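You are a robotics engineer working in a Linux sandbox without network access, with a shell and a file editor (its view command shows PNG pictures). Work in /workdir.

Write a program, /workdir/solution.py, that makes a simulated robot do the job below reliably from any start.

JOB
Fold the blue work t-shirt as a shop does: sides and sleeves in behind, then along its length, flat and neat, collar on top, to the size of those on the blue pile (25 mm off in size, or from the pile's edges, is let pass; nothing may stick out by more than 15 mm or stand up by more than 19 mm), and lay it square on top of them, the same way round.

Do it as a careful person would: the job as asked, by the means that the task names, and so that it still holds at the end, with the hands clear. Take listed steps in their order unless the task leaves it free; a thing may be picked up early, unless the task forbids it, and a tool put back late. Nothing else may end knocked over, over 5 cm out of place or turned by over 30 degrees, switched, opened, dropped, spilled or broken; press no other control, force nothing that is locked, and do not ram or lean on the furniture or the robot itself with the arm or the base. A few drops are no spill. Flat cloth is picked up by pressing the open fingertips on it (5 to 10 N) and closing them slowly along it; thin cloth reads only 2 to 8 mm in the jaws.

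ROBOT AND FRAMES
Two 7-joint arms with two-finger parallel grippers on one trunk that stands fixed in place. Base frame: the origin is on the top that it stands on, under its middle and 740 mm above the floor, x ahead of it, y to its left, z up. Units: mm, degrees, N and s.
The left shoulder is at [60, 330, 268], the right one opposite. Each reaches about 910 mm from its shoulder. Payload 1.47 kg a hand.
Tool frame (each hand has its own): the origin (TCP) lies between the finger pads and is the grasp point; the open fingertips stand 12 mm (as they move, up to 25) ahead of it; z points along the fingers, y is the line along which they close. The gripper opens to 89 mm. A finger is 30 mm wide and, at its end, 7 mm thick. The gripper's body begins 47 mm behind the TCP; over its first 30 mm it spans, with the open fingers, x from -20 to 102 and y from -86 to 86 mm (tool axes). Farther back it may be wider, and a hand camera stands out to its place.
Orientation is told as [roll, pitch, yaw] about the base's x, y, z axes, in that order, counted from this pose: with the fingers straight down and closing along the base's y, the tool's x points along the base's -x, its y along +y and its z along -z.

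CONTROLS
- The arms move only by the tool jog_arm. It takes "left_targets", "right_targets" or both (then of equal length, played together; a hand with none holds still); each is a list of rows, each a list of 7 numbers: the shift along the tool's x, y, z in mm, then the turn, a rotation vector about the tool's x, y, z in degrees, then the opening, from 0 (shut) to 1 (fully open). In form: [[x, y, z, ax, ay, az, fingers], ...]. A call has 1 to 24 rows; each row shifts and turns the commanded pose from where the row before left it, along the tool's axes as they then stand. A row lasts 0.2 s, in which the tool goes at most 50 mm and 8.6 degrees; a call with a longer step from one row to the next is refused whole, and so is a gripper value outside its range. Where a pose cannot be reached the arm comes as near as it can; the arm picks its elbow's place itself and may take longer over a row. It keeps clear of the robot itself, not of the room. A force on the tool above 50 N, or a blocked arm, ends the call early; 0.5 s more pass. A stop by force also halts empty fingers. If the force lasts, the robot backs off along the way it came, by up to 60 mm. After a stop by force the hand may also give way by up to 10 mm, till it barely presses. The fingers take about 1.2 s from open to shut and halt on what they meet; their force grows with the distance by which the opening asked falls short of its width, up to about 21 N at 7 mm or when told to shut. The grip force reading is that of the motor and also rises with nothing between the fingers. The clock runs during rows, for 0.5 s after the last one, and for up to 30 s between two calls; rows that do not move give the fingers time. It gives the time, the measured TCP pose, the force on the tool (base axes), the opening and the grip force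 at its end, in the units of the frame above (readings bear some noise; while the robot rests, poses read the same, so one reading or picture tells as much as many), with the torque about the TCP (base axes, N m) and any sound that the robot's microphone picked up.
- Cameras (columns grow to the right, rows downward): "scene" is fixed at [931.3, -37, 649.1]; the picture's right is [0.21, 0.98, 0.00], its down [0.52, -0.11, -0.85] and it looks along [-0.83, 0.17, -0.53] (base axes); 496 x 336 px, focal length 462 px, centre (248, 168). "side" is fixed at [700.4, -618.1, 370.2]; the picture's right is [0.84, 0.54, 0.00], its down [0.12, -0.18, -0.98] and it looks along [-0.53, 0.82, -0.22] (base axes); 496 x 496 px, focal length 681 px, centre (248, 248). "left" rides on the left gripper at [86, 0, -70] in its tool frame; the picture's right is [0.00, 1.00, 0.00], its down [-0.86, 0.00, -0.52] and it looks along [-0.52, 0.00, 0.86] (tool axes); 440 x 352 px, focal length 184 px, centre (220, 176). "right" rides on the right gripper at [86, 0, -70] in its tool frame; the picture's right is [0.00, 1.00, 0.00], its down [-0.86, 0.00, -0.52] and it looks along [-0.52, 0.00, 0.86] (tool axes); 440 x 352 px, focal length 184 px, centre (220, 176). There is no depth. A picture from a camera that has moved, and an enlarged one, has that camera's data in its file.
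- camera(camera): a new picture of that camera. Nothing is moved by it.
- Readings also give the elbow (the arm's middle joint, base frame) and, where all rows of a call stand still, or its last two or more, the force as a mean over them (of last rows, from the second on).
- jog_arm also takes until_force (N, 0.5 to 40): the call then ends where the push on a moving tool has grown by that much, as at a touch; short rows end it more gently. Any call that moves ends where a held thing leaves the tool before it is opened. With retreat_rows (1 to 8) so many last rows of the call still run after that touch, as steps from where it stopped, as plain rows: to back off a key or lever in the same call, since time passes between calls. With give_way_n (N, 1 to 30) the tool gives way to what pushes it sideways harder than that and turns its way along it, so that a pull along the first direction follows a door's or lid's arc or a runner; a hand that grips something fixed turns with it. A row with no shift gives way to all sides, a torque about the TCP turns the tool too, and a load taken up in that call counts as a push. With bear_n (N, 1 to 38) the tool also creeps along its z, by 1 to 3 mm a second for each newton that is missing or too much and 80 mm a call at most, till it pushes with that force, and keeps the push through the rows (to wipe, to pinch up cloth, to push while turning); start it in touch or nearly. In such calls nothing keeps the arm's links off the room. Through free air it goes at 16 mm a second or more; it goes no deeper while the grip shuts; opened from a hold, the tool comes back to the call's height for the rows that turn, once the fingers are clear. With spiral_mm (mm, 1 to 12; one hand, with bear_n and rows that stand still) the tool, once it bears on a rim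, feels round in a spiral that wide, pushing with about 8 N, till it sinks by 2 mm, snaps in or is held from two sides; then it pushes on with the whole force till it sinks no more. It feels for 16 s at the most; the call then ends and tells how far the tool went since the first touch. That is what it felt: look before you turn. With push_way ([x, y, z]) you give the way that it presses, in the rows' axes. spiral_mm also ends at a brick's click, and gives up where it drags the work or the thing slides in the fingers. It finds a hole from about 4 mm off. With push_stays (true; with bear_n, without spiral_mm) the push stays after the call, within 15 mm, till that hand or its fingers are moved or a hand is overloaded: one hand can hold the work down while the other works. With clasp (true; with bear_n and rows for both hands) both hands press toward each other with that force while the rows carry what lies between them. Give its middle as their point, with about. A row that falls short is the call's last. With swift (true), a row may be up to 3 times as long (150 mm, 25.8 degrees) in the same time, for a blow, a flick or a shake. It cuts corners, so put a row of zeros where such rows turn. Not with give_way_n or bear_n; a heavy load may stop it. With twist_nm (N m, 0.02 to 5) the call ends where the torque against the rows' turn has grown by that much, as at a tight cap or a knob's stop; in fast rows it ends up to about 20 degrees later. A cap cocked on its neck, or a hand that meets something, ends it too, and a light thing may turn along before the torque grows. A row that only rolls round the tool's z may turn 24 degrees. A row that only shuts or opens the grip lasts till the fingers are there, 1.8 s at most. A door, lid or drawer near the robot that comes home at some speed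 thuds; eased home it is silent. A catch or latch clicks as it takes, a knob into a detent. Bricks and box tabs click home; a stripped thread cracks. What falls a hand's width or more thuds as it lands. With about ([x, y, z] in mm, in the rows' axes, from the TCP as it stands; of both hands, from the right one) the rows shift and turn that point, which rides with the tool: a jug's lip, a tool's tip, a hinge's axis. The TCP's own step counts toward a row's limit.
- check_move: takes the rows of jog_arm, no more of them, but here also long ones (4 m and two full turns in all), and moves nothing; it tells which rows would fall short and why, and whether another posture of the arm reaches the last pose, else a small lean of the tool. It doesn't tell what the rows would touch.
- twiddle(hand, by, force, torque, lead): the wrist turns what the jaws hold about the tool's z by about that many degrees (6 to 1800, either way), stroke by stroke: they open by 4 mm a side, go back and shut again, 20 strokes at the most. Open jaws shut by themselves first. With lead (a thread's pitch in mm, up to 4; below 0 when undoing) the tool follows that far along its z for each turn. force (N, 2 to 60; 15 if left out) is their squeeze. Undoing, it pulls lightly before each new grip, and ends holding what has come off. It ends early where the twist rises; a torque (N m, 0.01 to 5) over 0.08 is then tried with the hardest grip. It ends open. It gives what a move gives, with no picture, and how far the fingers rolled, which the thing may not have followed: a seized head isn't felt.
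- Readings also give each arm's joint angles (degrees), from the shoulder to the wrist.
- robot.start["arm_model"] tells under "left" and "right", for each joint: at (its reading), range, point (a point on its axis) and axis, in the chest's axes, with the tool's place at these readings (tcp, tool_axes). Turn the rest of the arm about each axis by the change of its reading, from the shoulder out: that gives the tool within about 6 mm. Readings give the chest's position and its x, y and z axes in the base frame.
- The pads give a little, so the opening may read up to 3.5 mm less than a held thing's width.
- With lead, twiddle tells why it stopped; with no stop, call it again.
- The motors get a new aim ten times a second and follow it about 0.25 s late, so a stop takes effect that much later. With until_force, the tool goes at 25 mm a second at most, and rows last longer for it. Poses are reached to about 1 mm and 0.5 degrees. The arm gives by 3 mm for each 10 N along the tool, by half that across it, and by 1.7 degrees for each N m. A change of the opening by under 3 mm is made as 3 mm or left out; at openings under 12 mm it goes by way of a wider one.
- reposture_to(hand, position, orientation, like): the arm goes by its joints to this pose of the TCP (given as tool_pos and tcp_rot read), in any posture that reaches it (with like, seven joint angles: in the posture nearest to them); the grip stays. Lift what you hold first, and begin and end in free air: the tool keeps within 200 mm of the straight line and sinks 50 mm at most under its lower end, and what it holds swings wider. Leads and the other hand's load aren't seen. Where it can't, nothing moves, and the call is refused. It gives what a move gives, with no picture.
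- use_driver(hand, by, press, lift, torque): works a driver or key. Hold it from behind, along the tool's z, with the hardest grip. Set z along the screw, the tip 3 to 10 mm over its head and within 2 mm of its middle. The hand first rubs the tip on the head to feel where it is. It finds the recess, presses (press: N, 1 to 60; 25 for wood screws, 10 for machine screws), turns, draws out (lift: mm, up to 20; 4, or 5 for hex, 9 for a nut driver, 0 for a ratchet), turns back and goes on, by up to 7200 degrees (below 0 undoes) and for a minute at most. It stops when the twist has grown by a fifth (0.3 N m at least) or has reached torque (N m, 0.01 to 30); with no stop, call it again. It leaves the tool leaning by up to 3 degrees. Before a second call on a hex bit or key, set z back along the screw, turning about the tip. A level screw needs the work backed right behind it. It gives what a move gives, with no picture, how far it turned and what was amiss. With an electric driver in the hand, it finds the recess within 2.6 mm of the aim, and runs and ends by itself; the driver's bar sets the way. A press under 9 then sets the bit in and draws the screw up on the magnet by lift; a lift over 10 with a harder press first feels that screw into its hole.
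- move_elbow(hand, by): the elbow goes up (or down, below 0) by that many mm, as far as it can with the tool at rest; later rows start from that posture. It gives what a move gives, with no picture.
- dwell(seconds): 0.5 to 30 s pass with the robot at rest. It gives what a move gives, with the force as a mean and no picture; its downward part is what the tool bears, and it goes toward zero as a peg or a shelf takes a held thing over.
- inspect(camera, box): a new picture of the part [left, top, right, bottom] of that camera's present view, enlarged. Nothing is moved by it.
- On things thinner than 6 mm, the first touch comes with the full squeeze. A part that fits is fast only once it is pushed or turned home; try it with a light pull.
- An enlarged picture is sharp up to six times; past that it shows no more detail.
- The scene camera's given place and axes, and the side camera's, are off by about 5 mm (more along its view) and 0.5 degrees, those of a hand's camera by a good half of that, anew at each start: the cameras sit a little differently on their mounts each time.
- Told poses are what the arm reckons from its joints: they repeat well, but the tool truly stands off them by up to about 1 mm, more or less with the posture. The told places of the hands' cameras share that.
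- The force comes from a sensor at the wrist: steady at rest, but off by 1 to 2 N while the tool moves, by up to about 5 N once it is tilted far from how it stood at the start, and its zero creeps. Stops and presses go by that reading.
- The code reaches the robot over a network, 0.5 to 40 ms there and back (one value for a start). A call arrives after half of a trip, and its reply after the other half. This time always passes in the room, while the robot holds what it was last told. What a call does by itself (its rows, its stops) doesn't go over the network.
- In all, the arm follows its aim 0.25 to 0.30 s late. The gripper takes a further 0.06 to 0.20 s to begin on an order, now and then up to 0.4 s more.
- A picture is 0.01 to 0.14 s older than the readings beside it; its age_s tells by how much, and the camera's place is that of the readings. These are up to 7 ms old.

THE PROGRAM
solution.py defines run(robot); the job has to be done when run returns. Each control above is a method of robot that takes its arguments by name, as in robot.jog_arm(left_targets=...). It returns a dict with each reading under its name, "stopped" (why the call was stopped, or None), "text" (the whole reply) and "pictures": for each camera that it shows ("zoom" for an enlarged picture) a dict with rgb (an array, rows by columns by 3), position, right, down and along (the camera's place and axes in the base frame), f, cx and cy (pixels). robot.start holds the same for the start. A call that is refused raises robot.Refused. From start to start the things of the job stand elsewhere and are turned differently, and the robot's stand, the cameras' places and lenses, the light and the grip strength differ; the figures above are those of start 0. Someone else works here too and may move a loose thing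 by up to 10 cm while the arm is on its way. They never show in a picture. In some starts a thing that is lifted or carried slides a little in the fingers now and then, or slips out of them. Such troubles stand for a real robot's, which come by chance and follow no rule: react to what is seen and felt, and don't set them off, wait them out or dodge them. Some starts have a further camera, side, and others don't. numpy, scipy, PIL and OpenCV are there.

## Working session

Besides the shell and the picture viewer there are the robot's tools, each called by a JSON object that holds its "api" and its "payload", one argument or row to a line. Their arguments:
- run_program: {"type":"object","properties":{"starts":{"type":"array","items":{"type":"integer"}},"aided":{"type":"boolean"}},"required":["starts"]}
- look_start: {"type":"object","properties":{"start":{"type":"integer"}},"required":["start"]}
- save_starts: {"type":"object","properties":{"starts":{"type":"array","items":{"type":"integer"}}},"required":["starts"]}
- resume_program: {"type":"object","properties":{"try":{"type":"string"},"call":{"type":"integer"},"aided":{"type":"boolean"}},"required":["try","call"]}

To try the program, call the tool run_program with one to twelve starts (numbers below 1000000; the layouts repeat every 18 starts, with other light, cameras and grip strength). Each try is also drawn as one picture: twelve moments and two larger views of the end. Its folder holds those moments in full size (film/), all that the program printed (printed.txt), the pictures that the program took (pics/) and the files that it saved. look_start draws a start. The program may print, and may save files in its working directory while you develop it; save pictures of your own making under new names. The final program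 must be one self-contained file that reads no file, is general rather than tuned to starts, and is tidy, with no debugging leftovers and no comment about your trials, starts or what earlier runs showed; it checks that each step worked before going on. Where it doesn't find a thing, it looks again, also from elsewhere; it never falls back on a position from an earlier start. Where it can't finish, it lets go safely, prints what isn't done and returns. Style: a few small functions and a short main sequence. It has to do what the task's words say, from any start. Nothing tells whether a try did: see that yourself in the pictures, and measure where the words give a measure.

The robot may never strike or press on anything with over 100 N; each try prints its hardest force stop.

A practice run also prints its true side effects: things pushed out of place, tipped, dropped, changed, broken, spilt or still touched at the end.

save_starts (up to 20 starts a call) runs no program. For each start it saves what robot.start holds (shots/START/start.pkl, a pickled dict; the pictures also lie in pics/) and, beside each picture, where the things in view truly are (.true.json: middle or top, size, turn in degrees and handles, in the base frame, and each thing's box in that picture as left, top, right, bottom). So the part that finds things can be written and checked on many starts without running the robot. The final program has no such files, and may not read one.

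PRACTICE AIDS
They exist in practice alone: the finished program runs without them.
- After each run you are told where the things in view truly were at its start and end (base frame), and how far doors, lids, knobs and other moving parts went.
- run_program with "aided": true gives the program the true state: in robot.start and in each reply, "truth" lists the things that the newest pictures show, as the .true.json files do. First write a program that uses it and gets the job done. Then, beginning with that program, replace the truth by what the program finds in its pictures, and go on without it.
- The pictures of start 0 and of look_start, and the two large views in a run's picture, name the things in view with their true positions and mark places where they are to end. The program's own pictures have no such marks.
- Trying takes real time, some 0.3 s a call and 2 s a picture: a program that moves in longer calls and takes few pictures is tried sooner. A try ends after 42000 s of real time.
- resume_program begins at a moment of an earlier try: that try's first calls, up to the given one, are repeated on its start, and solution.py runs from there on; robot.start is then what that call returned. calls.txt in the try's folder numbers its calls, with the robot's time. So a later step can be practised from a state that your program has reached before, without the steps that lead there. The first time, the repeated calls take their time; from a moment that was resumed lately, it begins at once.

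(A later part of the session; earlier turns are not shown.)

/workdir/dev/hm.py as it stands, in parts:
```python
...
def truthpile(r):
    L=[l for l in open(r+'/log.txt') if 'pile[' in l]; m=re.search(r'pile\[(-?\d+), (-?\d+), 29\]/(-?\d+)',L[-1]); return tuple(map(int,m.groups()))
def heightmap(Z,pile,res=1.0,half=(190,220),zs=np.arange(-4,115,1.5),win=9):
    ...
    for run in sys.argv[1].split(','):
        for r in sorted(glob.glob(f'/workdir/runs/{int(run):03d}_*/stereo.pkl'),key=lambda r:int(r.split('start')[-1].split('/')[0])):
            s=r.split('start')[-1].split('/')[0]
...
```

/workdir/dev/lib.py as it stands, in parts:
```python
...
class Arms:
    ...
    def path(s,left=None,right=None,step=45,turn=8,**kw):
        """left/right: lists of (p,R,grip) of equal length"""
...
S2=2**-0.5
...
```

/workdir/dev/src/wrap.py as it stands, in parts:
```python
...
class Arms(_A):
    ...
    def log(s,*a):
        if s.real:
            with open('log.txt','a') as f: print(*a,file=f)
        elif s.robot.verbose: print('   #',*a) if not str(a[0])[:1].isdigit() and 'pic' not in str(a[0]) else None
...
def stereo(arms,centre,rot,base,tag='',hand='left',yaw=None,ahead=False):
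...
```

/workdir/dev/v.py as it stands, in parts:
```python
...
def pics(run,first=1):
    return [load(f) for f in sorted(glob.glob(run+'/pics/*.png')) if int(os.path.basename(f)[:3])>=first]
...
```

View /workdir/dev/o1.png

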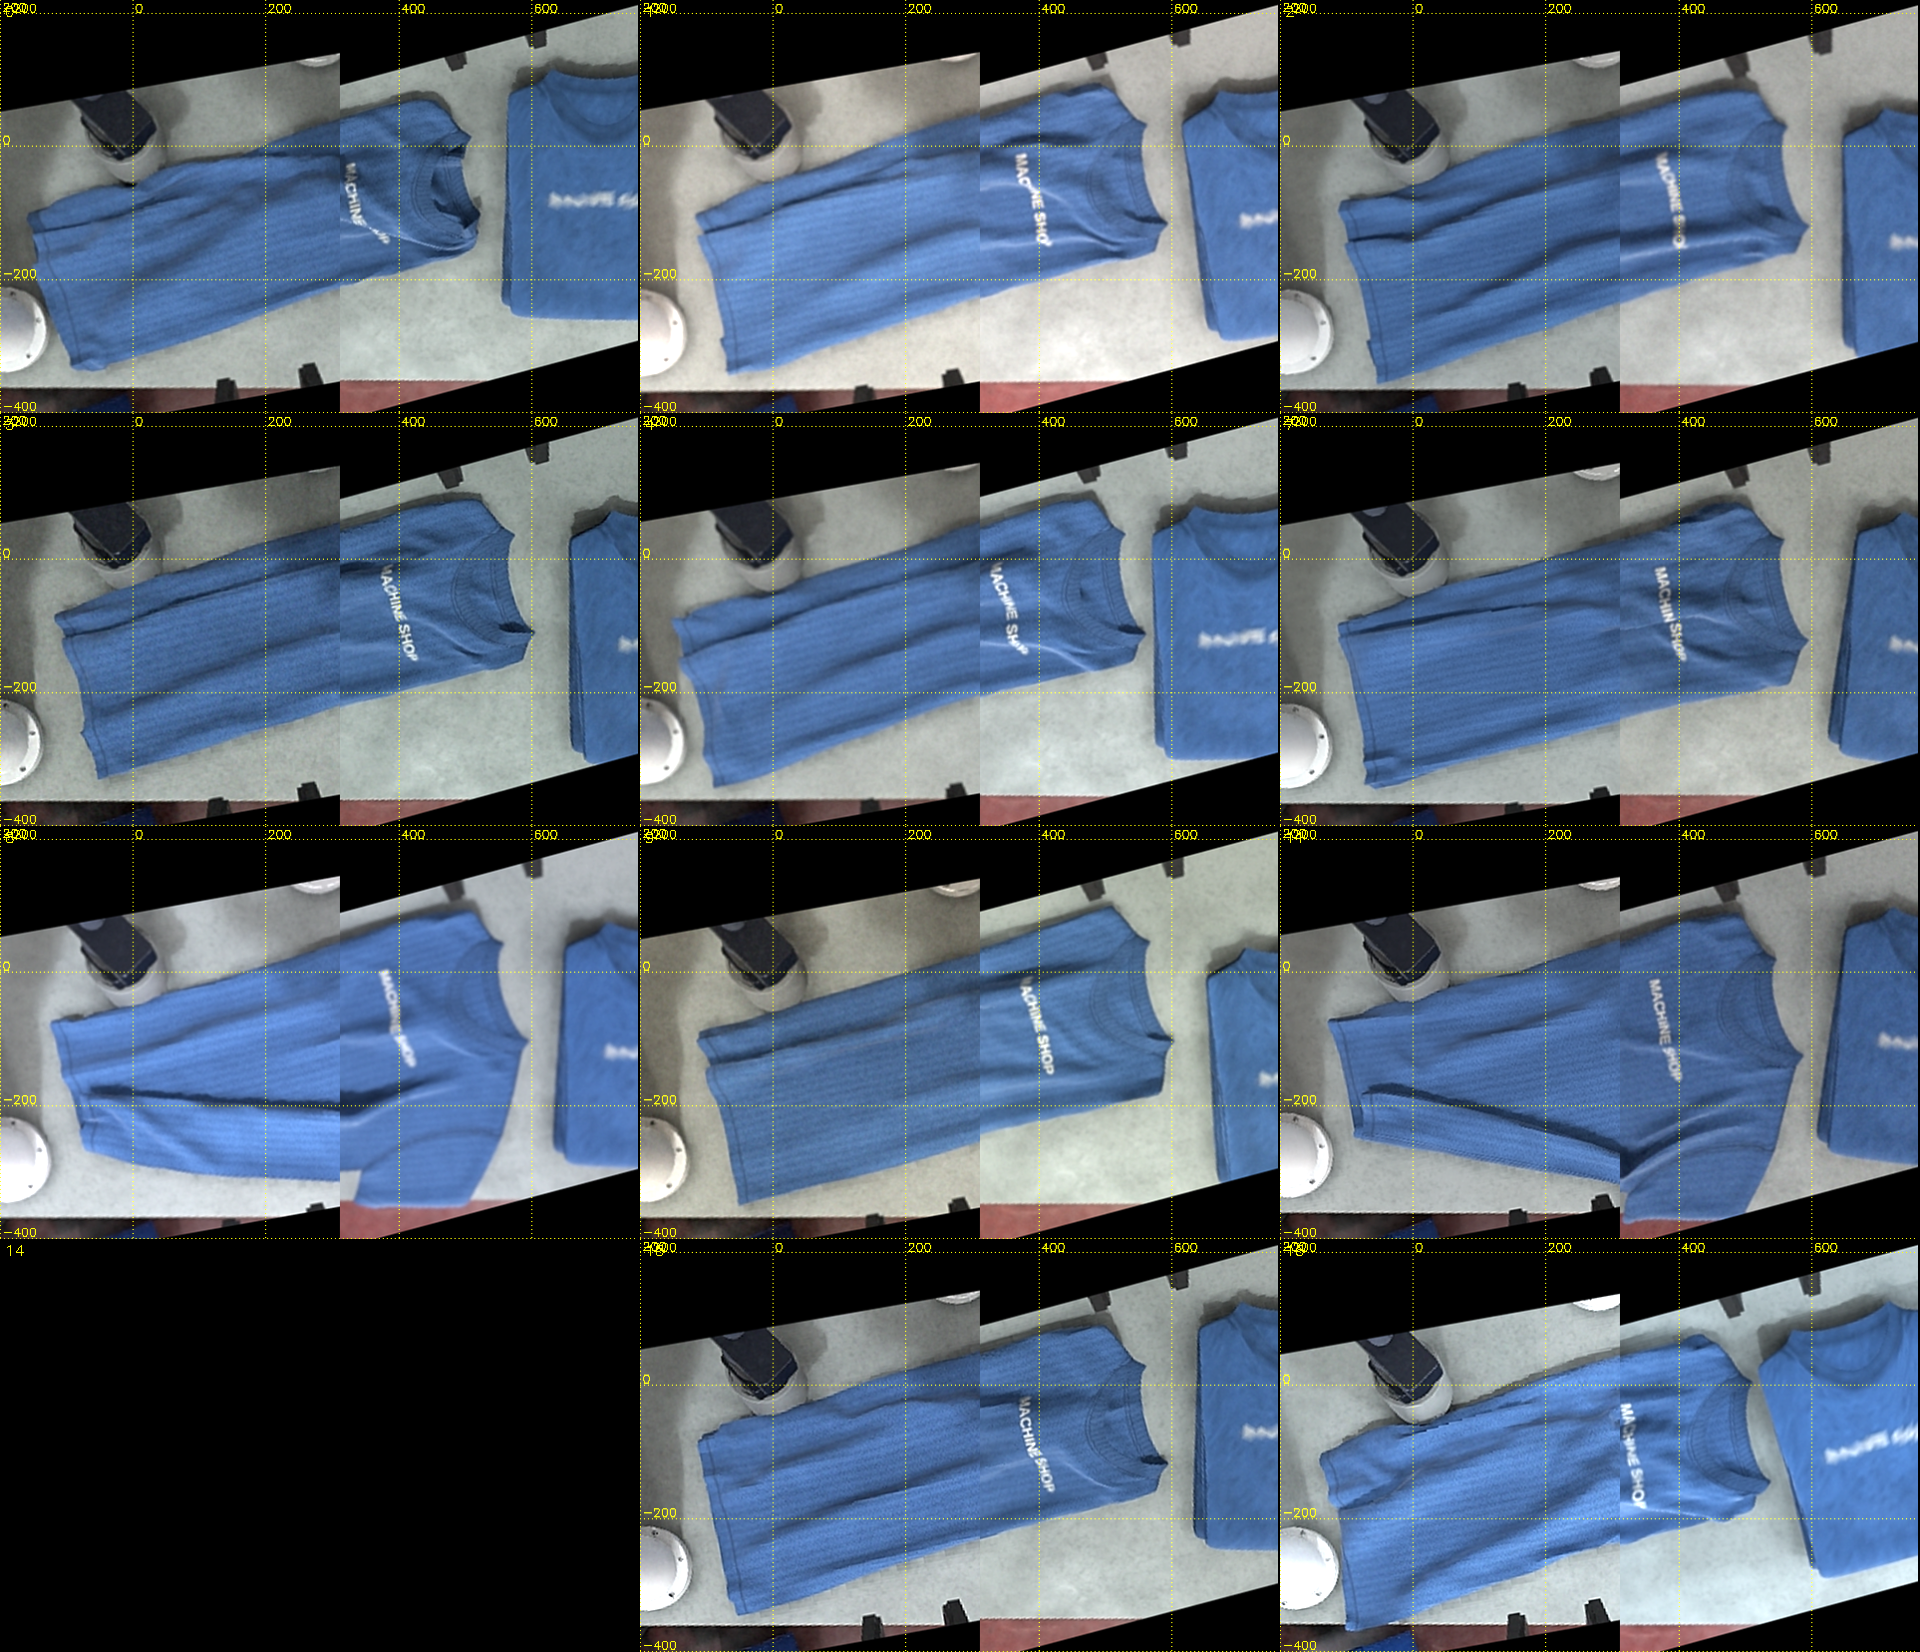

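View /workdir/dev/o.png

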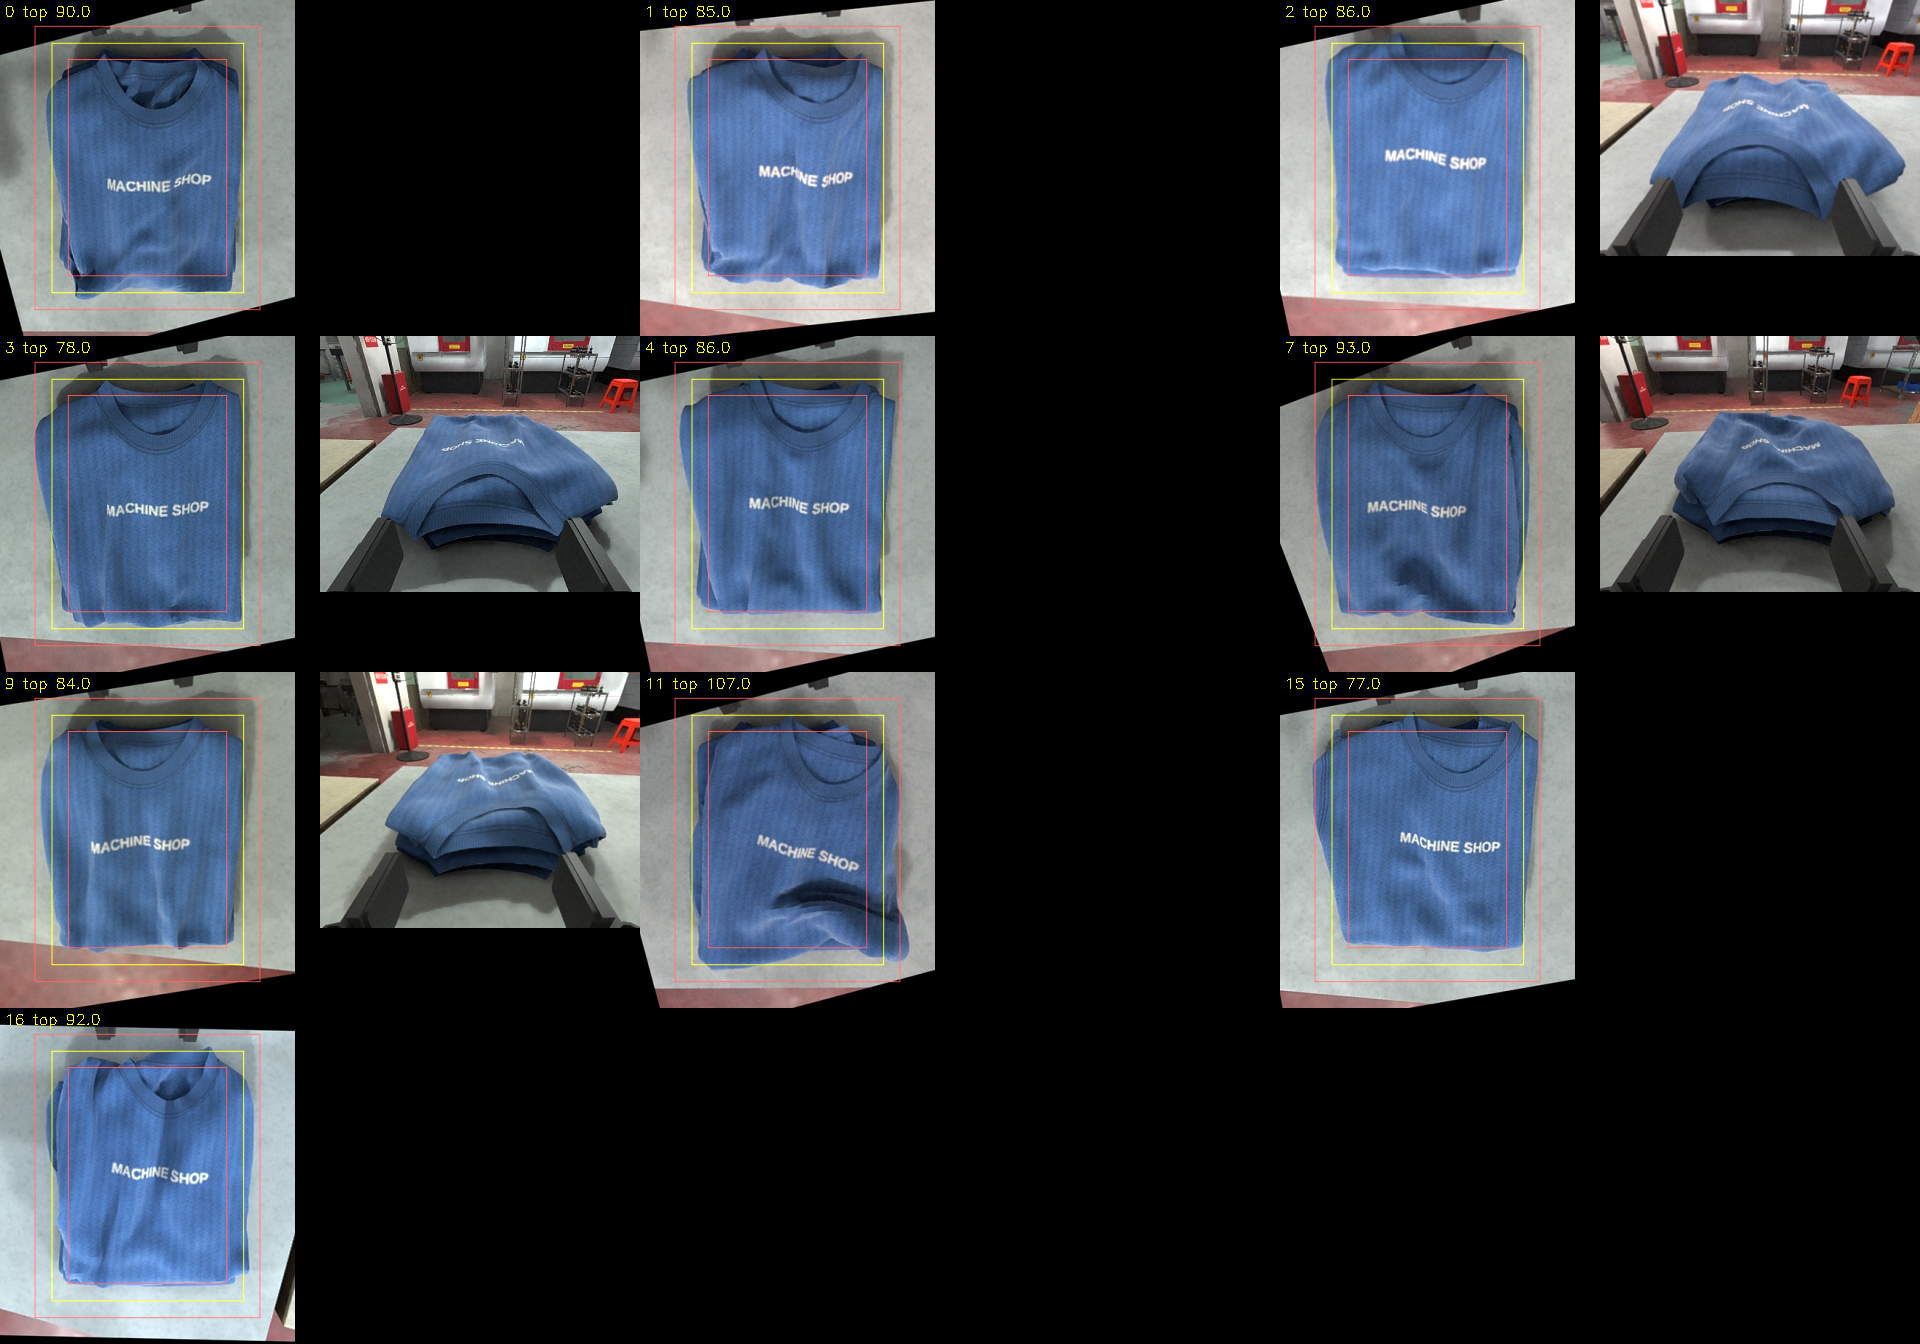

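```bash
cd /workdir/dev; grep -h LAYOUT ../runs/018_*/log.txt | cut -c1-330; sed -n 50,92p src/wrap_faceup.py; cat src/expE.py; ls ../runs/018_start2 ../runs/018_start2/pics ../runs/019_start9
```

```text
LAYOUT 0 {'rise': 0, 'tip': 6, 'tension': 24, 'narrower': 10, 'near': 58, 'far': 52, 'extra': 12, 'kink': 10, 'twist': 0, 'tilt': 4, 'longer': -2, 'bias': 4, 'top': 332, 'step': 48, 'nudge': 38, 'hang': 5, 'last': 0, 'regrip': 5, 'open': 0.6, 'roll': 0}
LAYOUT 1 {'rise': 0, 'tip': 6, 'tension': 24, 'narrower': 0, 'near': 62, 'far': 58, 'extra': 12, 'kink': 10, 'twist': 0, 'tilt': 4, 'longer': -2, 'bias': 4, 'top': 332, 'step': 48, 'nudge': 38, 'hang': 5, 'last': 0, 'regrip': 5, 'open': 0.6, 'roll': 0}
LAYOUT 11 {'rise': 50, 'tip': 6, 'tension': 24, 'narrower': 0, 'near': 62, 'far': 58, 'extra': 12, 'kink': 10, 'twist': 0, 'tilt': 4, 'longer': -2, 'bias': 4, 'top': 332, 'step': 48, 'nudge': 38, 'hang': 15, 'last': 0, 'regrip': 5, 'open': 0.6, 'roll': 30}
LAYOUT 14 {'rise': 0, 'tip': 6, 'tension': 24, 'narrower': 0, 'near': 62, 'far': 58, 'extra': 12, 'kink': 10, 'twist': 0, 'tilt': 4, 'longer': -2, 'bias': 4, 'top': 332, 'step': 20, 'nudge': 0, 'hang': 5, 'last': 8, 'regrip': 5, 'open': 0.6, 'roll': 0}
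LAYOUT 15 {'rise': 0, 'tip': 6, 'tension': 24, 'narrower': -10, 'near': 70, 'far': 66, 'extra': 12, 'kink': 10, 'twist': 0, 'tilt': 4, 'longer': -2, 'bias': 4, 'top': 332, 'step': 48, 'nudge': 38, 'hang': 5, 'last': 0, 'regrip': 5, 'open': 0.6, 'roll': 30}
LAYOUT 16 {'rise': 0, 'tip': 6, 'tension': 24, 'narrower': 0, 'near': 62, 'far': 58, 'extra': 12, 'kink': 10, 'twist': 0, 'tilt': 4, 'longer': -2, 'bias': 4, 'top': 332, 'step': 48, 'nudge': 38, 'hang': 5, 'last': 0, 'regrip': 5, 'open': 0.6, 'roll': 45}
LAYOUT 2 {'rise': 0, 'tip': 6, 'tension': 24, 'narrower': 0, 'near': 62, 'far': 58, 'extra': 12, 'kink': 10, 'twist': 0, 'tilt': 4, 'longer': -2, 'bias': 4, 'top': 332, 'step': 48, 'nudge': 38, 'hang': 5, 'last': 0, 'regrip': 5, 'open': 0.6, 'roll': 30}
LAYOUT 3 {'rise': 0, 'tip': 6, 'tension': 24, 'narrower': 0, 'near': 70, 'far': 66, 'extra': 12, 'kink': 10, 'twist': 0, 'tilt': 4, 'longer': -2, 'bias': 4, 'top': 332, 'step': 48, 'nudge': 38, 'hang': 5, 'last': 0, 'regrip': 5, 'open': 0.6, 'roll': 0}
LAYOUT 4 {'rise': 50, 'tip': 6, 'tension': 24, 'narrower': 10, 'near': 58, 'far': 52, 'extra': 12, 'kink': 10, 'twist': 0, 'tilt': 4, 'longer': -2, 'bias': 4, 'top': 332, 'step': 48, 'nudge': 38, 'hang': 5, 'last': 0, 'regrip': 5, 'open': 0.6, 'roll': 30}
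LAYOUT 7 {'rise': 0, 'tip': 6, 'tension': 24, 'narrower': 10, 'near': 58, 'far': 52, 'extra': 12, 'kink': 10, 'twist': 0, 'tilt': 4, 'longer': -2, 'bias': 4, 'top': 332, 'step': 48, 'nudge': 0, 'hang': 5, 'last': 0, 'regrip': 5, 'open': 0.6, 'roll': 0}
LAYOUT 8 {'rise': 0, 'tip': 6, 'tension': 24, 'narrower': 10, 'near': 66, 'far': 60, 'extra': 12, 'kink': 10, 'twist': 0, 'tilt': 4, 'longer': -2, 'bias': 4, 'top': 332, 'step': 48, 'nudge': 38, 'hang': 5, 'last': 8, 'regrip': 5, 'open': 0.6, 'roll': 30}
LAYOUT 9 {'rise': 0, 'tip': 6, 'tension': 24, 'narrower': 0, 'near': 55, 'far': 50, 'extra': 12, 'kink': 10, 'twist': 0, 'tilt': 4, 'longer': -2, 'bias': 4, 'top': 332, 'step': 48, 'nudge': 38, 'hang': -5, 'last': 8, 'regrip': 5, 'open': 0.6, 'roll': 0}
_carry=carry
def carry(arms,stations,step=48):
    _carry(arms,stations,step)
    if arms.real and arms.tag in SNAP:
        for c in ('scene','side'):
            if c in arms.robot.start['pictures']: arms.call('camera',camera=c)
_drape=drape
def drape(pile,span,tilt):
    if span!=150: _arms.log('DRAPE span',round(span),'tilt',tilt,'short',np.round(shortfall(pile,tilt)))
    return _drape(pile,span,tilt)
_shots=[]
def stereo(arms,centre,rot,base,tag='',hand='left',yaw=None,ahead=False):
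    yaw=(-30 if centre[0]>450 else -110) if yaw is None else yaw
    axes=facing(yaw,31*unit(yaw)); Z=[]; old=arms.tag; arms.tag='stereo'
    if not arms.real: arms.robot.tag='stereo'
    for i,d in enumerate(((20,20),(130,60),(90,-70),(-40,-90)) if ahead else ((-70,60),(70,60),(70,-60),(-70,-60))):
        pose=(np.array([*(centre+d[0]*unit(rot)+d[1]*unit(rot+90)-(0 if ahead else 35)*unit(yaw)),base+(340 if ahead else 300)])-axes@CAMERA,axes,1)
        if i==0: arms.reposture(hand,pose); arms.move(**{hand:[pose]})
        else: arms.move(**{hand:[pose]})
        if arms.real:
            r=arms.call('inspect',camera=hand,box=[50,20,390,292]); Z.append({k:np.array(v) for k,v in r['pictures']['zoom'].items()})
    if arms.real:
        w=_work(r); f=[x for x in r.get('truth') or [] if 'folded' in x['name']]
        if f and base>0: centre,rot=UV(f[0]['centre'])[:2],f[0]['yaw']-45
        _shots.append(dict(tag=tag,centre=centre,rot=rot,base=base,Z=Z,work=w)); _pickle.dump(_shots,open('stereo.pkl','wb'))
    arms.tag=old
def snap(arms):
    if arms.real:
        for c in ('scene','side'):
            try: arms.call('camera',camera=c)
            except arms.robot.Refused: pass
_check=check_result
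def check_result(arms,pile):
    arms.tag='check'
    if not arms.real: arms.robot.tag='check'
    try: return _check(arms,pile)
    finally: stereo(arms,pile.origin,pile.way-90,39,'end')
_LAY={0:(699,-64,0),1:(771,-83,9),2:(785,-115,2),3:(797,-101,2),4:(713,-97,3),5:(784,-33,-9),6:(794,-86,18),7:(785,-112,-6),8:(783,-107,-1),9:(801,-135,5),10:(776,-104,-9),11:(769,-88,-6),12:(784,-108,-12),13:(794,-46,-2),14:(776,-94,2),15:(776,-54,1),16:(690,-65,16),17:(769,-37,0)}
def _vary(arms,pile):
    d={k:np.linalg.norm([*(pile.origin-p[:2]),3*(pile.way-90-p[2])]) for k,p in _LAY.items()}; k=min(d,key=d.get)
    if d[k]>12: k=12
    V.update(VAR.get(k,{})); pile.budget=V['nudge']; arms.log('LAYOUT',k,V)
SNAP=[]; VAR={}
def tag(arms,t):
    arms.tag=t
    if not arms.real: arms.robot.tag=t
def look_pack(arms):
    arms.reposture('right',tips_at((150,-400),200,facing(-20)))
    colours = arms.look('left', np.array((560, 60)), 470, 18)
    mask = largest(is_blue(colours) & (PLACES[...,0]<622)); s=Shape(mask,np.array([465,-150.]),90)
    s.align([-1,1],-120,80); return s
def e2(arms,X):
    s=look_pack(arms); tag(arms,'e2'); arms.log(X)
    tip=s.end(1,np.arange(-100,100,4)).max(); at=tip-X['back']; lanes=at+np.linspace(-40,0,5)
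    near,far=np.median(s.side(1,lanes)),np.median(s.side(-1,lanes)); way=s.way-90
    span=X['span']; right=s.at(at,(near+far+span)/2); L=(0,12); o=X['open']
    arms.log('PACK',tip,near,far,way)
    top,low=astride(right,120,way,span,L),astride(right,24,way,span,L)
    for h in ('right','left'): arms.reposture(h,top[h],10)
    arms.move(step=30, **{h:[(*top[h][:2],o),low[h]] for h in HANDS})
    arms.rows({h:[[0,0,0,0,0,0,g] for g in np.linspace(o,0,X['n'])] for h in HANDS},bear_n=X['force']); snap(arms)
    if min(arms.state[h+'_gripper_width'] for h in HANDS)<X['need']: arms.log('TOO THIN')
    else:
        span+=X['ten']; r=np.array([465-span/2,0]); L=(0,20)
        carry(arms,[astride(right+(0,-10),70,way,span,(0,12))]); snap(arms)
        carry(arms,[astride(r+(0,-170),230,0,span,L),astride(r+(0,-300),345,0,span,L)]); snap(arms)
        carry(arms,[astride(r+(0,-310),280,0,span,L),astride(r+(0,-260),215,0,span,L),astride(r+(0,-110),75,0,span,L),astride(r+(0,-40),26,0,span,(0,12))]); snap(arms)
    if X['force9']: arms.rows({h:[[0,0,0,0,0,0,0]]*2+[[0,0,0,0,0,0,g] for g in np.linspace(0,o,7)[1:]] for h in HANDS},bear_n=X['force9'])
    else: arms.set_fingers(HANDS,o)
    arms.move(**{h:[(arms.pose(h)[0]+[0,0,90],None,None)] for h in HANDS}); snap(arms)
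    arms.move(left=[tips_at((750,-100),250,facing(-20))])
    stereo(arms,np.array([465,-150.]),0,0,X['name'],hand='right',yaw=10)
def run(robot):
    arms=Arms(robot); tag(arms,'D')
    if not arms.real:
        s=astride(np.array([250,-155.]),16,-72,158,(15,58))
        arms.reposture('right',s['right'],22); arms.reposture('left',s['left'],25); arms.opening={h:0 for h in HANDS}
        robot.cloth=robot.put([(-170,135),(188,135),(188,-135),(-170,-135)],np.array([465,-150.]),90); robot.text=None
    right=arms.tips('right')[:2]; d=arms.tips('left')[:2]-right; way=heading(d); span=np.linalg.norm(d)+2; L=(15,58)
    r=np.array([465-span/2,0])
    carry(arms,[astride(right + (20, 0), 130, way + 8, span, L), astride(right + (70, 0), 270, way + 28, span, L),astride((400, -130), 380, -10, span, L),astride(r+(20,-20),345,0,span,L)])
    carry(arms,[astride(r+(10,-30),290,0,span,L),astride(r+(0,-80),225,0,span,(15,50)),astride(r+(0,-230),85,0,span,(15,38)),astride(r+(0,-305),14,0,span,(15,33))])
    arms.set_fingers(HANDS,.3)
    arms.move(**{h:[(arms.pose(h)[0]+[-6,-25,12],None,None),(arms.pose(h)[0]+[-30,-35,110],None,None)] for h in HANDS})
    arms.move(left=[tips_at((750,-100),250,facing(-20))])
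    stereo(arms,np.array([465,-150.]),0,0,'D',hand='right',yaw=10)
    for X in (dict(name='a',back=72,span=175,open=.7,n=8,force=9,need=10.5,ten=3,force9=5),dict(name='b',back=76,span=190,open=.85,n=10,force=12,need=10.5,ten=3,force9=0)):
        try: e2(arms,X)
        except Trouble as t: arms.log(t); snap(arms); break
../runs/018_start2:
calls.txt
film
film.png
log.txt
pics
pile.pkl
printed.txt
solution.py

../runs/018_start2/pics:
000_left.json
000_left.png
000_right.json
000_right.png
000_scene.json
000_scene.png
000_side.json
000_side.png
002_left.json
002_left.png
005_left.json
005_left.png
007_right.json
007_right.png
011_left.json
011_left.png
029_left.json
029_left.png
032_left.json
032_left.png
034_right.json
034_right.png
038_right.json
038_right.png
039_left.json
039_left.png
048_left.json
048_left.png
051_left.json
051_left.png
053_right.json
053_right.png
057_right.json
057_right.png
058_left.json
058_left.png
068_left.json
068_left.png
071_left.json
071_left.png
073_right.json
073_right.png
080_left.json
080_left.png
083_left.json
083_left.png
085_right.json
085_right.png
090_right.json
090_right.png
091_left.json
091_left.png
112_left.json
112_left.png
113_zoom.json
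113_zoom.png
115_zoom.json
115_zoom.png
117_zoom.json
117_zoom.png
120_zoom.json
120_zoom.png
122_zoom.json
122_zoom.png
124_zoom.json
124_zoom.png

../runs/019_start9:
calls.txt
film
film.png
log.txt
pics
printed.txt
solution.py
stereo.pkl
```

```bash
cd /workdir/dev; cat src/expD.py; cat fake.py
```

```text
def wrist(hand,pose):
    z=pose[1][:,2]; D=pose[0]-269*z-[*BASE[hand],268]; al=D@z
    return np.hypot(al,np.linalg.norm(D-al*z)-76)
def pinch2(a,spots,jaws,force,above=90,n=4):
    a.move(**{h:[tips_at(p,above,R,jaws),tips_at(p,8,R,jaws)] for h,(p,R) in spots.items()})
    a.rows({h:[[0,0,0,0,0,0,g] for g in np.linspace(jaws,0,n+1)] for h in spots},bear_n=force)
def hold(right,height,way,span,leans,tilt=0,roll=0,kink=0):
    R=Rotation.from_euler('ZYX',[way,-tilt,roll],degrees=True).as_matrix()
    r=np.array([*right,height]); l=r+span*R[:,0]
    K=Rotation.from_euler('z',kink,degrees=True).as_matrix()
    return {'left':tips_at(l[:2],l[2],R@facing(0,(leans[0],0))),'right':tips_at(r[:2],r[2],K@R@facing(0,(leans[1],0)))}
def stepD(a,V):
    way=15.5; e,n=unit(way),unit(way+90); pc,rot=np.array([785.,-112]),-6
    pl=V['s']*e+(-309.5+V['il'])*n; pr=V['s']*e+(-45-V['ir'])*n; S=np.linalg.norm(pl-pr); y0=way-90
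    a.mark('D pinch')
    Rl=facing(y0,V['ll']*unit(y0)); Rr=facing(y0,V['lr']*unit(y0))
    a.reposture('right',tips_at(pr+[-20,0],110,Rr),V['swr'])
    a.reposture('left',tips_at(pl+[100,0],110,Rl),V['swl'])
    pinch2(a,{'left':(pl,Rl),'right':(pr,Rr)},V['jaws'],V['force'],n=V['n'])
    a.mark('D drag'); S+=V['dten']
    r=pr+V['drag']; y1=V['y1']; LL,LR=V['leans']
    carry(a,[hold(r,9,y1,S,(V['ll'],V['lr']))])
    a.mark('D regrip'); a.picture('scene')
    a.move(right=[(None,None,.26)])
    a.move(right=[(*hold(r+V['inr']*unit(y1),V['rh']+15*np.sin(np.radians(LR)),y1,S,(LL,LR))['right'][:2],None)])
    a.picture('right')
    a.move(right=[(None,None,0)])
    a.move(left=[(None,None,.26)])
    a.move(left=[(*hold(r+V['inl']*unit(y1),V['rh']+15*np.sin(np.radians(LL)),y1,S,(LL,LR))['left'][:2],None)])
    a.move(left=[(None,None,0)])
    S+=V['inl']-V['inr']+V['dten2']; r=r+V['inr']*unit(y1)
    a.mark('D lift')
    L=(LL,LR)
    carry(a,[hold(r+[20,0],130,y1+8,S,L),hold(r+[70,0],270,y1+28,S,L),hold((400,-130),400,-10,S,L)])
    a.picture('scene'); a.picture('side'); a.mark('D over')
    x,y=unit(rot),unit(rot+90); fin=pc-(135-V['ir']-V['inr']+V['bias'])*x-(174-26)*y
    def peel(d,phi,alpha=90,extra=0,kink=0,roll=0,back=0):
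        m=unit(rot+90+phi); c,s=np.cos(np.radians(alpha)),np.sin(np.radians(alpha))
        line=x+np.sin(np.radians(phi))*(1-c)*m; tilt=np.degrees(np.arcsin(np.sin(np.radians(phi))*s))
        return hold(fin+d*(1-c)*m-back*y,56+d*s,heading(line),S,(LL,LR+extra),tilt,roll,kink)
    path=lambda P:[peel(V['top']-S/2*np.sin(np.radians(P)),P,90,V['extra'],V['kink']),peel(240,P*.9,85,V['extra']*.7,V['kink']*.7),peel(160,P*.7,80,V['extra']*.5),peel(70,P*.4,75,V['extra']*.5),peel(0,0,90,V['extra']*.4,roll=V['roll'])]
    P=next((p for p in np.arange(V['phi'],25,.5) if max(wrist('right',q['right']) for q in path(p)[:-1])<625),25)
    top,*rest=path(P); a.log('phi',P,[[round(wrist(h,q[h])) for q in path(P)] for h in HANDS])
    if not a.real: print('phi',P,[[round(wrist(h,q[h])) for q in path(P)] for h in HANDS])
    carry(a,[hold((520,-20),405,0,S,L),top])
    a.picture('scene'); a.picture('side'); a.mark('D drape')
    carry(a,rest,step=V['dstep'])
    a.mark('D off')
    a.move(**{h:[(None,None,.3)] for h in HANDS})
    a.move(**{h:[(a.pose(h)[0]+[*(-25*y),12],None,None),(a.pose(h)[0]+[*(-35*y-20*x),90],None,None)] for h in HANDS})
    a.move(left=[view(pc+[0,-20],430,-30)],right=[tips_at((400,-330),200,facing(0,(40,0)),1)]); a.picture('left')
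    heights(a,pc,rot)
def heights(a,pc,rot):
    for d in ((-70,-90),(70,-90),(70,30),(-70,30)):
        a.move(left=[view(pc+d,300,-30)]); a.call('inspect',camera='left',box=[60,30,380,286])
V=dict(s=220,rh=3,il=68,ir=70,ll=-20,lr=12,jaws=.6,force=8,n=5,dten=2,dten2=5,swl=25,swr=22,drag=[30,-100],y1=-72,leans=(15,58),inr=4,inl=0,phi=0,top=332,extra=12,kink=10,bias=6,roll=0,dstep=48)
def run(robot):
    a=Dev(robot); a.log(V); stepD(a,V)
"""kinematic stand-in for the robot"""
import sys; sys.path.insert(0,'/workdir/dev')
from lib import Kin,ori,rpy,Rot,np,pickle,UV
B=Rot.from_euler('z',45,degrees=True).as_matrix()
def segd(a,b,c,d):
    t=np.linspace(0,1,9)[:,None]; P=a+(b-a)*t; e=d-c
    s=np.clip(((P-c)@e)/max(e@e,1e-9),0,1)[:,None]
    return np.linalg.norm(P-(c+e*s),axis=1).min()
def caps(k,q,g):
    p,R,P,A=k.fk(q); w=28+30*g
    off=P[4]-A[4]*((P[4]-P[3])@A[4])
    base=P[0]*[1,1,0]
    return {'col':(base,P[0],63),'sho':(P[1],P[1]-75*A[1],55),'up':(P[1]+.45*(P[2]-P[1]),P[2],52),'up2':(P[1]-85*A[1],P[1]+.5*(P[2]-P[1])-60*A[1],40),'elb':(P[3],P[3]+75*A[3],48),'f2':(P[4]+60*A[5],P[4]+60*A[5]+110*A[4],35),
      'fore':(off,P[4],48),'wri':(P[4]-25*A[5],P[4]+25*A[5],45),'w2':(P[4],P[6],42),'hand':(P[6],p-80*R[:,2],45),
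      'body':(p-55*R[:,2]-w*R[:,1],p-55*R[:,2]+w*R[:,1],25),'cam':(p-75*R[:,2],p-75*R[:,2]+88*R[:,0],24),'fing':(p-30*R[:,2],p+12*R[:,2],16)}
POLE=B@[-14,28,0]
class Fake:
    class Refused(Exception): pass
    def __init__(s,n,verbose=True):
        s.start=pickle.load(open(f'/workdir/shots/{n}/start.pkl','rb')); s.n=n
        s.k={h:Kin(s.start,h) for h in ('left','right')}
        s.q={h:np.array(s.start[h+'_joint angles']) for h in s.k}; s.g={h:1. for h in s.k}
        s.cmd={h:s.k[h].fk(s.q[h])[:2] for h in s.k}; s.t=0; s.verbose=verbose; s.calls=0; s.tag=''; s.worst={}; s.hist=[]
        import json,glob
        T={}
        for f in glob.glob(f'/workdir/shots/{n}/pics/*.true.json'):
            for t in json.load(open(f))['things']: T[(t['name'],tuple(t['centre']))]=t
        s.start['truth']=list(T.values()); s.reset()
    def reset(s): s.m={'wall':(1e9,''),'back':(1e9,''),'arms':(1e9,''),'self':(1e9,''),'pole':(1e9,''),'lim':(1e9,''),'short':(0,'')}
    def low(s,k,v,t):
        if v<s.m[k][0]: s.m[k]=(v,t)
    def check(s):
        C={h:caps(s.k[h],s.q[h],s.g[h]) for h in s.k}
        s.hist.append((s.tag,{h:s.q[h].copy() for h in s.k},dict(s.g)))
        for n,(a,b,r) in C['left'].items(): s.low('wall',425-max(UV(a)[1],UV(b)[1])-r,n)
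        for n,(a,b,r) in C['right'].items(): s.low('back',450+min(UV(a)[0],UV(b)[0])-r,n)
        for n,(a,b,r) in C['left'].items():
            for n2,(c,d,r2) in C['right'].items():
                if np.linalg.norm(a+b-c-d)<900: s.low('arms',segd(a,b,c,d)-r-r2,f'L{n}-R{n2}')
        for h in C:
            for n in ('wri','w2','hand','body','cam','fing'):
                for n2 in ('col','sho','up'):
                    a,b,r=C[h][n]; c,d,r2=C[h][n2]; s.low('self',segd(a,b,c,d)-r-r2,f'{h[0]} {n}-{n2}')
            for n,(a,b,r) in C[h].items():
                s.low('pole',segd(a,b,POLE,POLE+[0,0,900])-20-r+(45 if n in('f2','elb','fore','up','up2') else 0),f'{h[0]} {n}')
            d=np.minimum(s.q[h]-s.k[h].lim[:,0],s.k[h].lim[:,1]-s.q[h]); s.low('lim',d.min(),f'{h[0]} J{d.argmin()+1}')
    def reply(s,name):
        s.calls+=1; r={'stopped':None,'time':round(s.t,1),'text':'','pictures':{},'truth':s.start['truth']}
        for h in s.k:
            p,R,P,A=s.k[h].fk(s.q[h])
            r.update({h+'_tool_pos':p,h+'_tcp_rot':rpy(R),h+'_gripper_width':max(13 if s.tag in ('e2','lay_on_pile','fold_length') else 3.2,s.g[h]*88.9),h+'_wrist_force':[0,0,0],h+'_joint angles':s.q[h].round(1).tolist(),h+'_elbow':P[3],h+'_grasp_force':0})
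        if name:
            bad={k:v for k,v in s.m.items() if v[0]<{'wall':30,'back':-100,'arms':20,'self':12,'pole':33,'lim':1.5,'short':-3}[k]}
            for k,v in s.m.items():
                if v[0]<s.worst.get(k,(1e9,))[0]: s.worst[k]=(round(v[0]),v[1],s.tag)
            if s.verbose>1 or (s.verbose and bad):
                print(f'{s.calls:3d} {s.t:5.1f} {s.tag:10s}',*[f"{h[0]}{np.round(B.T@r[h+'_tool_pos']).astype(int).tolist()} q{np.round(s.q[h]).astype(int).tolist()}" for h in s.k],*[f'!{k} {v[0]:.0f} {v[1]}' for k,v in bad.items()])
        s.reset(); return r
    def jog_arm(s,left_targets=None,right_targets=None,**kw):
        T={h:t for h,t in (('left',left_targets),('right',right_targets)) if t}
        n=len(next(iter(T.values()))); assert 1<=n<=24 and all(len(t)==n for t in T.values())
        f=3 if kw.get('swift') else 1
        for i in range(n):
            for h,t in T.items():
                r=np.array(t[i]); assert np.linalg.norm(r[:3])<=50*f and np.linalg.norm(r[3:6])<=8.6*f and 0<=r[6]<=1,r
                for _ in range(2):
                    p,R=s.cmd[h]; s.cmd[h]=(p+R@r[:3]/2,R)
                    R2=R@Rot.from_rotvec(r[3:6]*(_+1)/2,degrees=True).as_matrix()
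                    s.q[h],ok=s.k[h].ik(s.cmd[h][0],R2,s.q[h],25,0)
                s.cmd[h]=(s.cmd[h][0],R2); s.g[h]=r[6]
                s.low('short',-np.linalg.norm(s.k[h].fk(s.q[h])[0]-s.cmd[h][0]),h)
            s.check()
        s.t+=.2*n+.5+(2.3 if 'bear_n' in kw else 0)
        for h in T: s.cmd[h]=s.k[h].fk(s.q[h])[:2]
        return s.reply('jog')
    def reposture_to(s,hand,position,orientation,like):
        s.q[hand],ok=s.k[hand].ik(np.array(position),ori(*orientation),like,200); assert ok
        s.cmd[hand]=s.k[hand].fk(s.q[hand])[:2]; s.t+=2.2; s.check(); return s.reply('rep')
    def move_elbow(s,hand,by):
        k=s.k[hand]; p,R=s.cmd[hand]; q=s.q[hand]; z0=k.fk(q)[2][3][2]; q0=q.copy()
        for it in range(150):
            pc,Rc,P,A=k.fk(q); J=np.vstack([np.cross(A,pc-P).T/250,A.T]); n=np.linalg.svd(J)[2][-1]
            g=sum(n[i]*np.cross(A[i],P[3]-P[i])[2] for i in range(3))*np.sign(by)
            q2,ok=k.ik(p,R,q+np.sign(g)*n*3,20,0)
            z=k.fk(q2)[2][3][2]
            if not ok or (z-P[3][2])*np.sign(by)<0.6 or abs(z-z0)>abs(by): break
            q=q2; s.q[hand]=q
            if it%4==0: s.check()
        s.check(); s.t+=1+np.abs(q-q0).max()/60; return s.reply('elbow')
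    def dwell(s,seconds): s.t+=seconds; return s.reply('')
    def camera(s,camera):
        r=s.reply('')
        if camera in s.k:
            p,R=s.k[camera].fk(s.q[camera])[:2]
            pic={'position':p+R@[86,0,-70],'right':R@[0,1,0],'down':R@[-.857,0,-.516],'along':R@[-.516,0,.857],'f':184,'cx':220,'cy':176,'rgb':np.zeros((352,440,3),np.uint8)}
        else: pic=s.start['pictures'][camera]
        r['pictures']={camera:pic}; return r
    def inspect(s,camera,box):
        r=s.camera(camera); r['pictures']={'zoom':r['pictures'][camera]}; return r
```

```bash
cd /workdir/dev; cat > conv18.py <<'E'
from v import *
import re,ast
for r in glob.glob('/workdir/runs/018_*/pile.pkl'):
    r=os.path.dirname(r); P=pics(r); Z=[{k:v for k,v in p.items() if k!='name'} for p in P if 'zoom' in p['name']][:4]
    L=[l for l in open(r+'/log.txt') if 'pile[' in l and ' top ' in l][-1]; m=re.search(r'pile\[(-?\d+), (-?\d+), 29\]/(-?\d+)',L); u,v,rot=map(int,m.groups())
    C=np.array(ast.literal_eval(L[L.index('[['):L.index(']]')+2]),float); C=[[(a-b)*S2,(a+b)*S2,z] for a,b,z in C]
    pickle.dump([dict(tag='end',centre=np.array([u,v]),rot=rot,base=39,Z=Z,work=dict(own_corners=C[:4],neck=C[4],top_z=float(L.split(' top ')[1].split()[0])))],open(r+'/stereo.pkl','wb'))
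E
python3 conv18.py; time python3 hm.py 18,19
```

```text
18/0 end top 51 med 29 p99 46  (-111,141,12) (68,112,20) (-8,45,6) (-18,55,20) (-8,157,2)
18/1 end top 46 med 26 p99 53  (-87,139,14) (54,134,2) (14,40,15) (-9,99,28) (40,149,4)
18/2 end top 47 med 34 p99 54  (-97,176,9) (69,164,11) (29,91,24) (-36,113,17) (29,183,-1)
18/3 end top 39 med 30 p99 42  (-128,140,12) (54,162,8) (-29,67,27) (-12,88,13) (16,166,3)
18/4 end top 47 med 30 p99 44  (-112,164,14) (125,175,1) (-4,62,10) (-21,109,5) (31,167,8)
18/7 end top 54 med 23 p99 48  (-129,144,2) (110,143,9) (1,43,5) (-75,101,16) (-2,162,2)
18/9 end top 45 med 22 p99 36  (-119,163,7) (95,165,13) (-9,61,13) (-42,91,12) (-4,159,7)
18/11 end top 68 med 29 p99 70  (-49,86,17) (78,167,2) (14,-35,13) (-12,98,13) (77,148,6)
18/15 end top 38 med 18 p99 29  (-152,161,-14) (90,184,4) (18,52,13) (-98,121,10) (49,163,14)
18/16 end top 53 med 30 p99 48  (-72,143,11) (98,124,10) (33,77,7) (-3,98,13) (17,189,6)
19/9 D top 53 med 26 p99 48  (-109,122,7) (100,70,2) (6,38,25) (-42,64,8) (5,129,2)
19/9 a top 49 med 24 p99 46  (-114,120,4) (104,57,1) (7,37,22) (-41,60,5) (9,137,2)
19/9 b top 47 med 24 p99 42  (-106,125,5) (110,46,2) (12,37,23) (-33,64,5) (18,137,2)
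real	0m12.552s
user	0m22.658s
sys	0m1.188s
```

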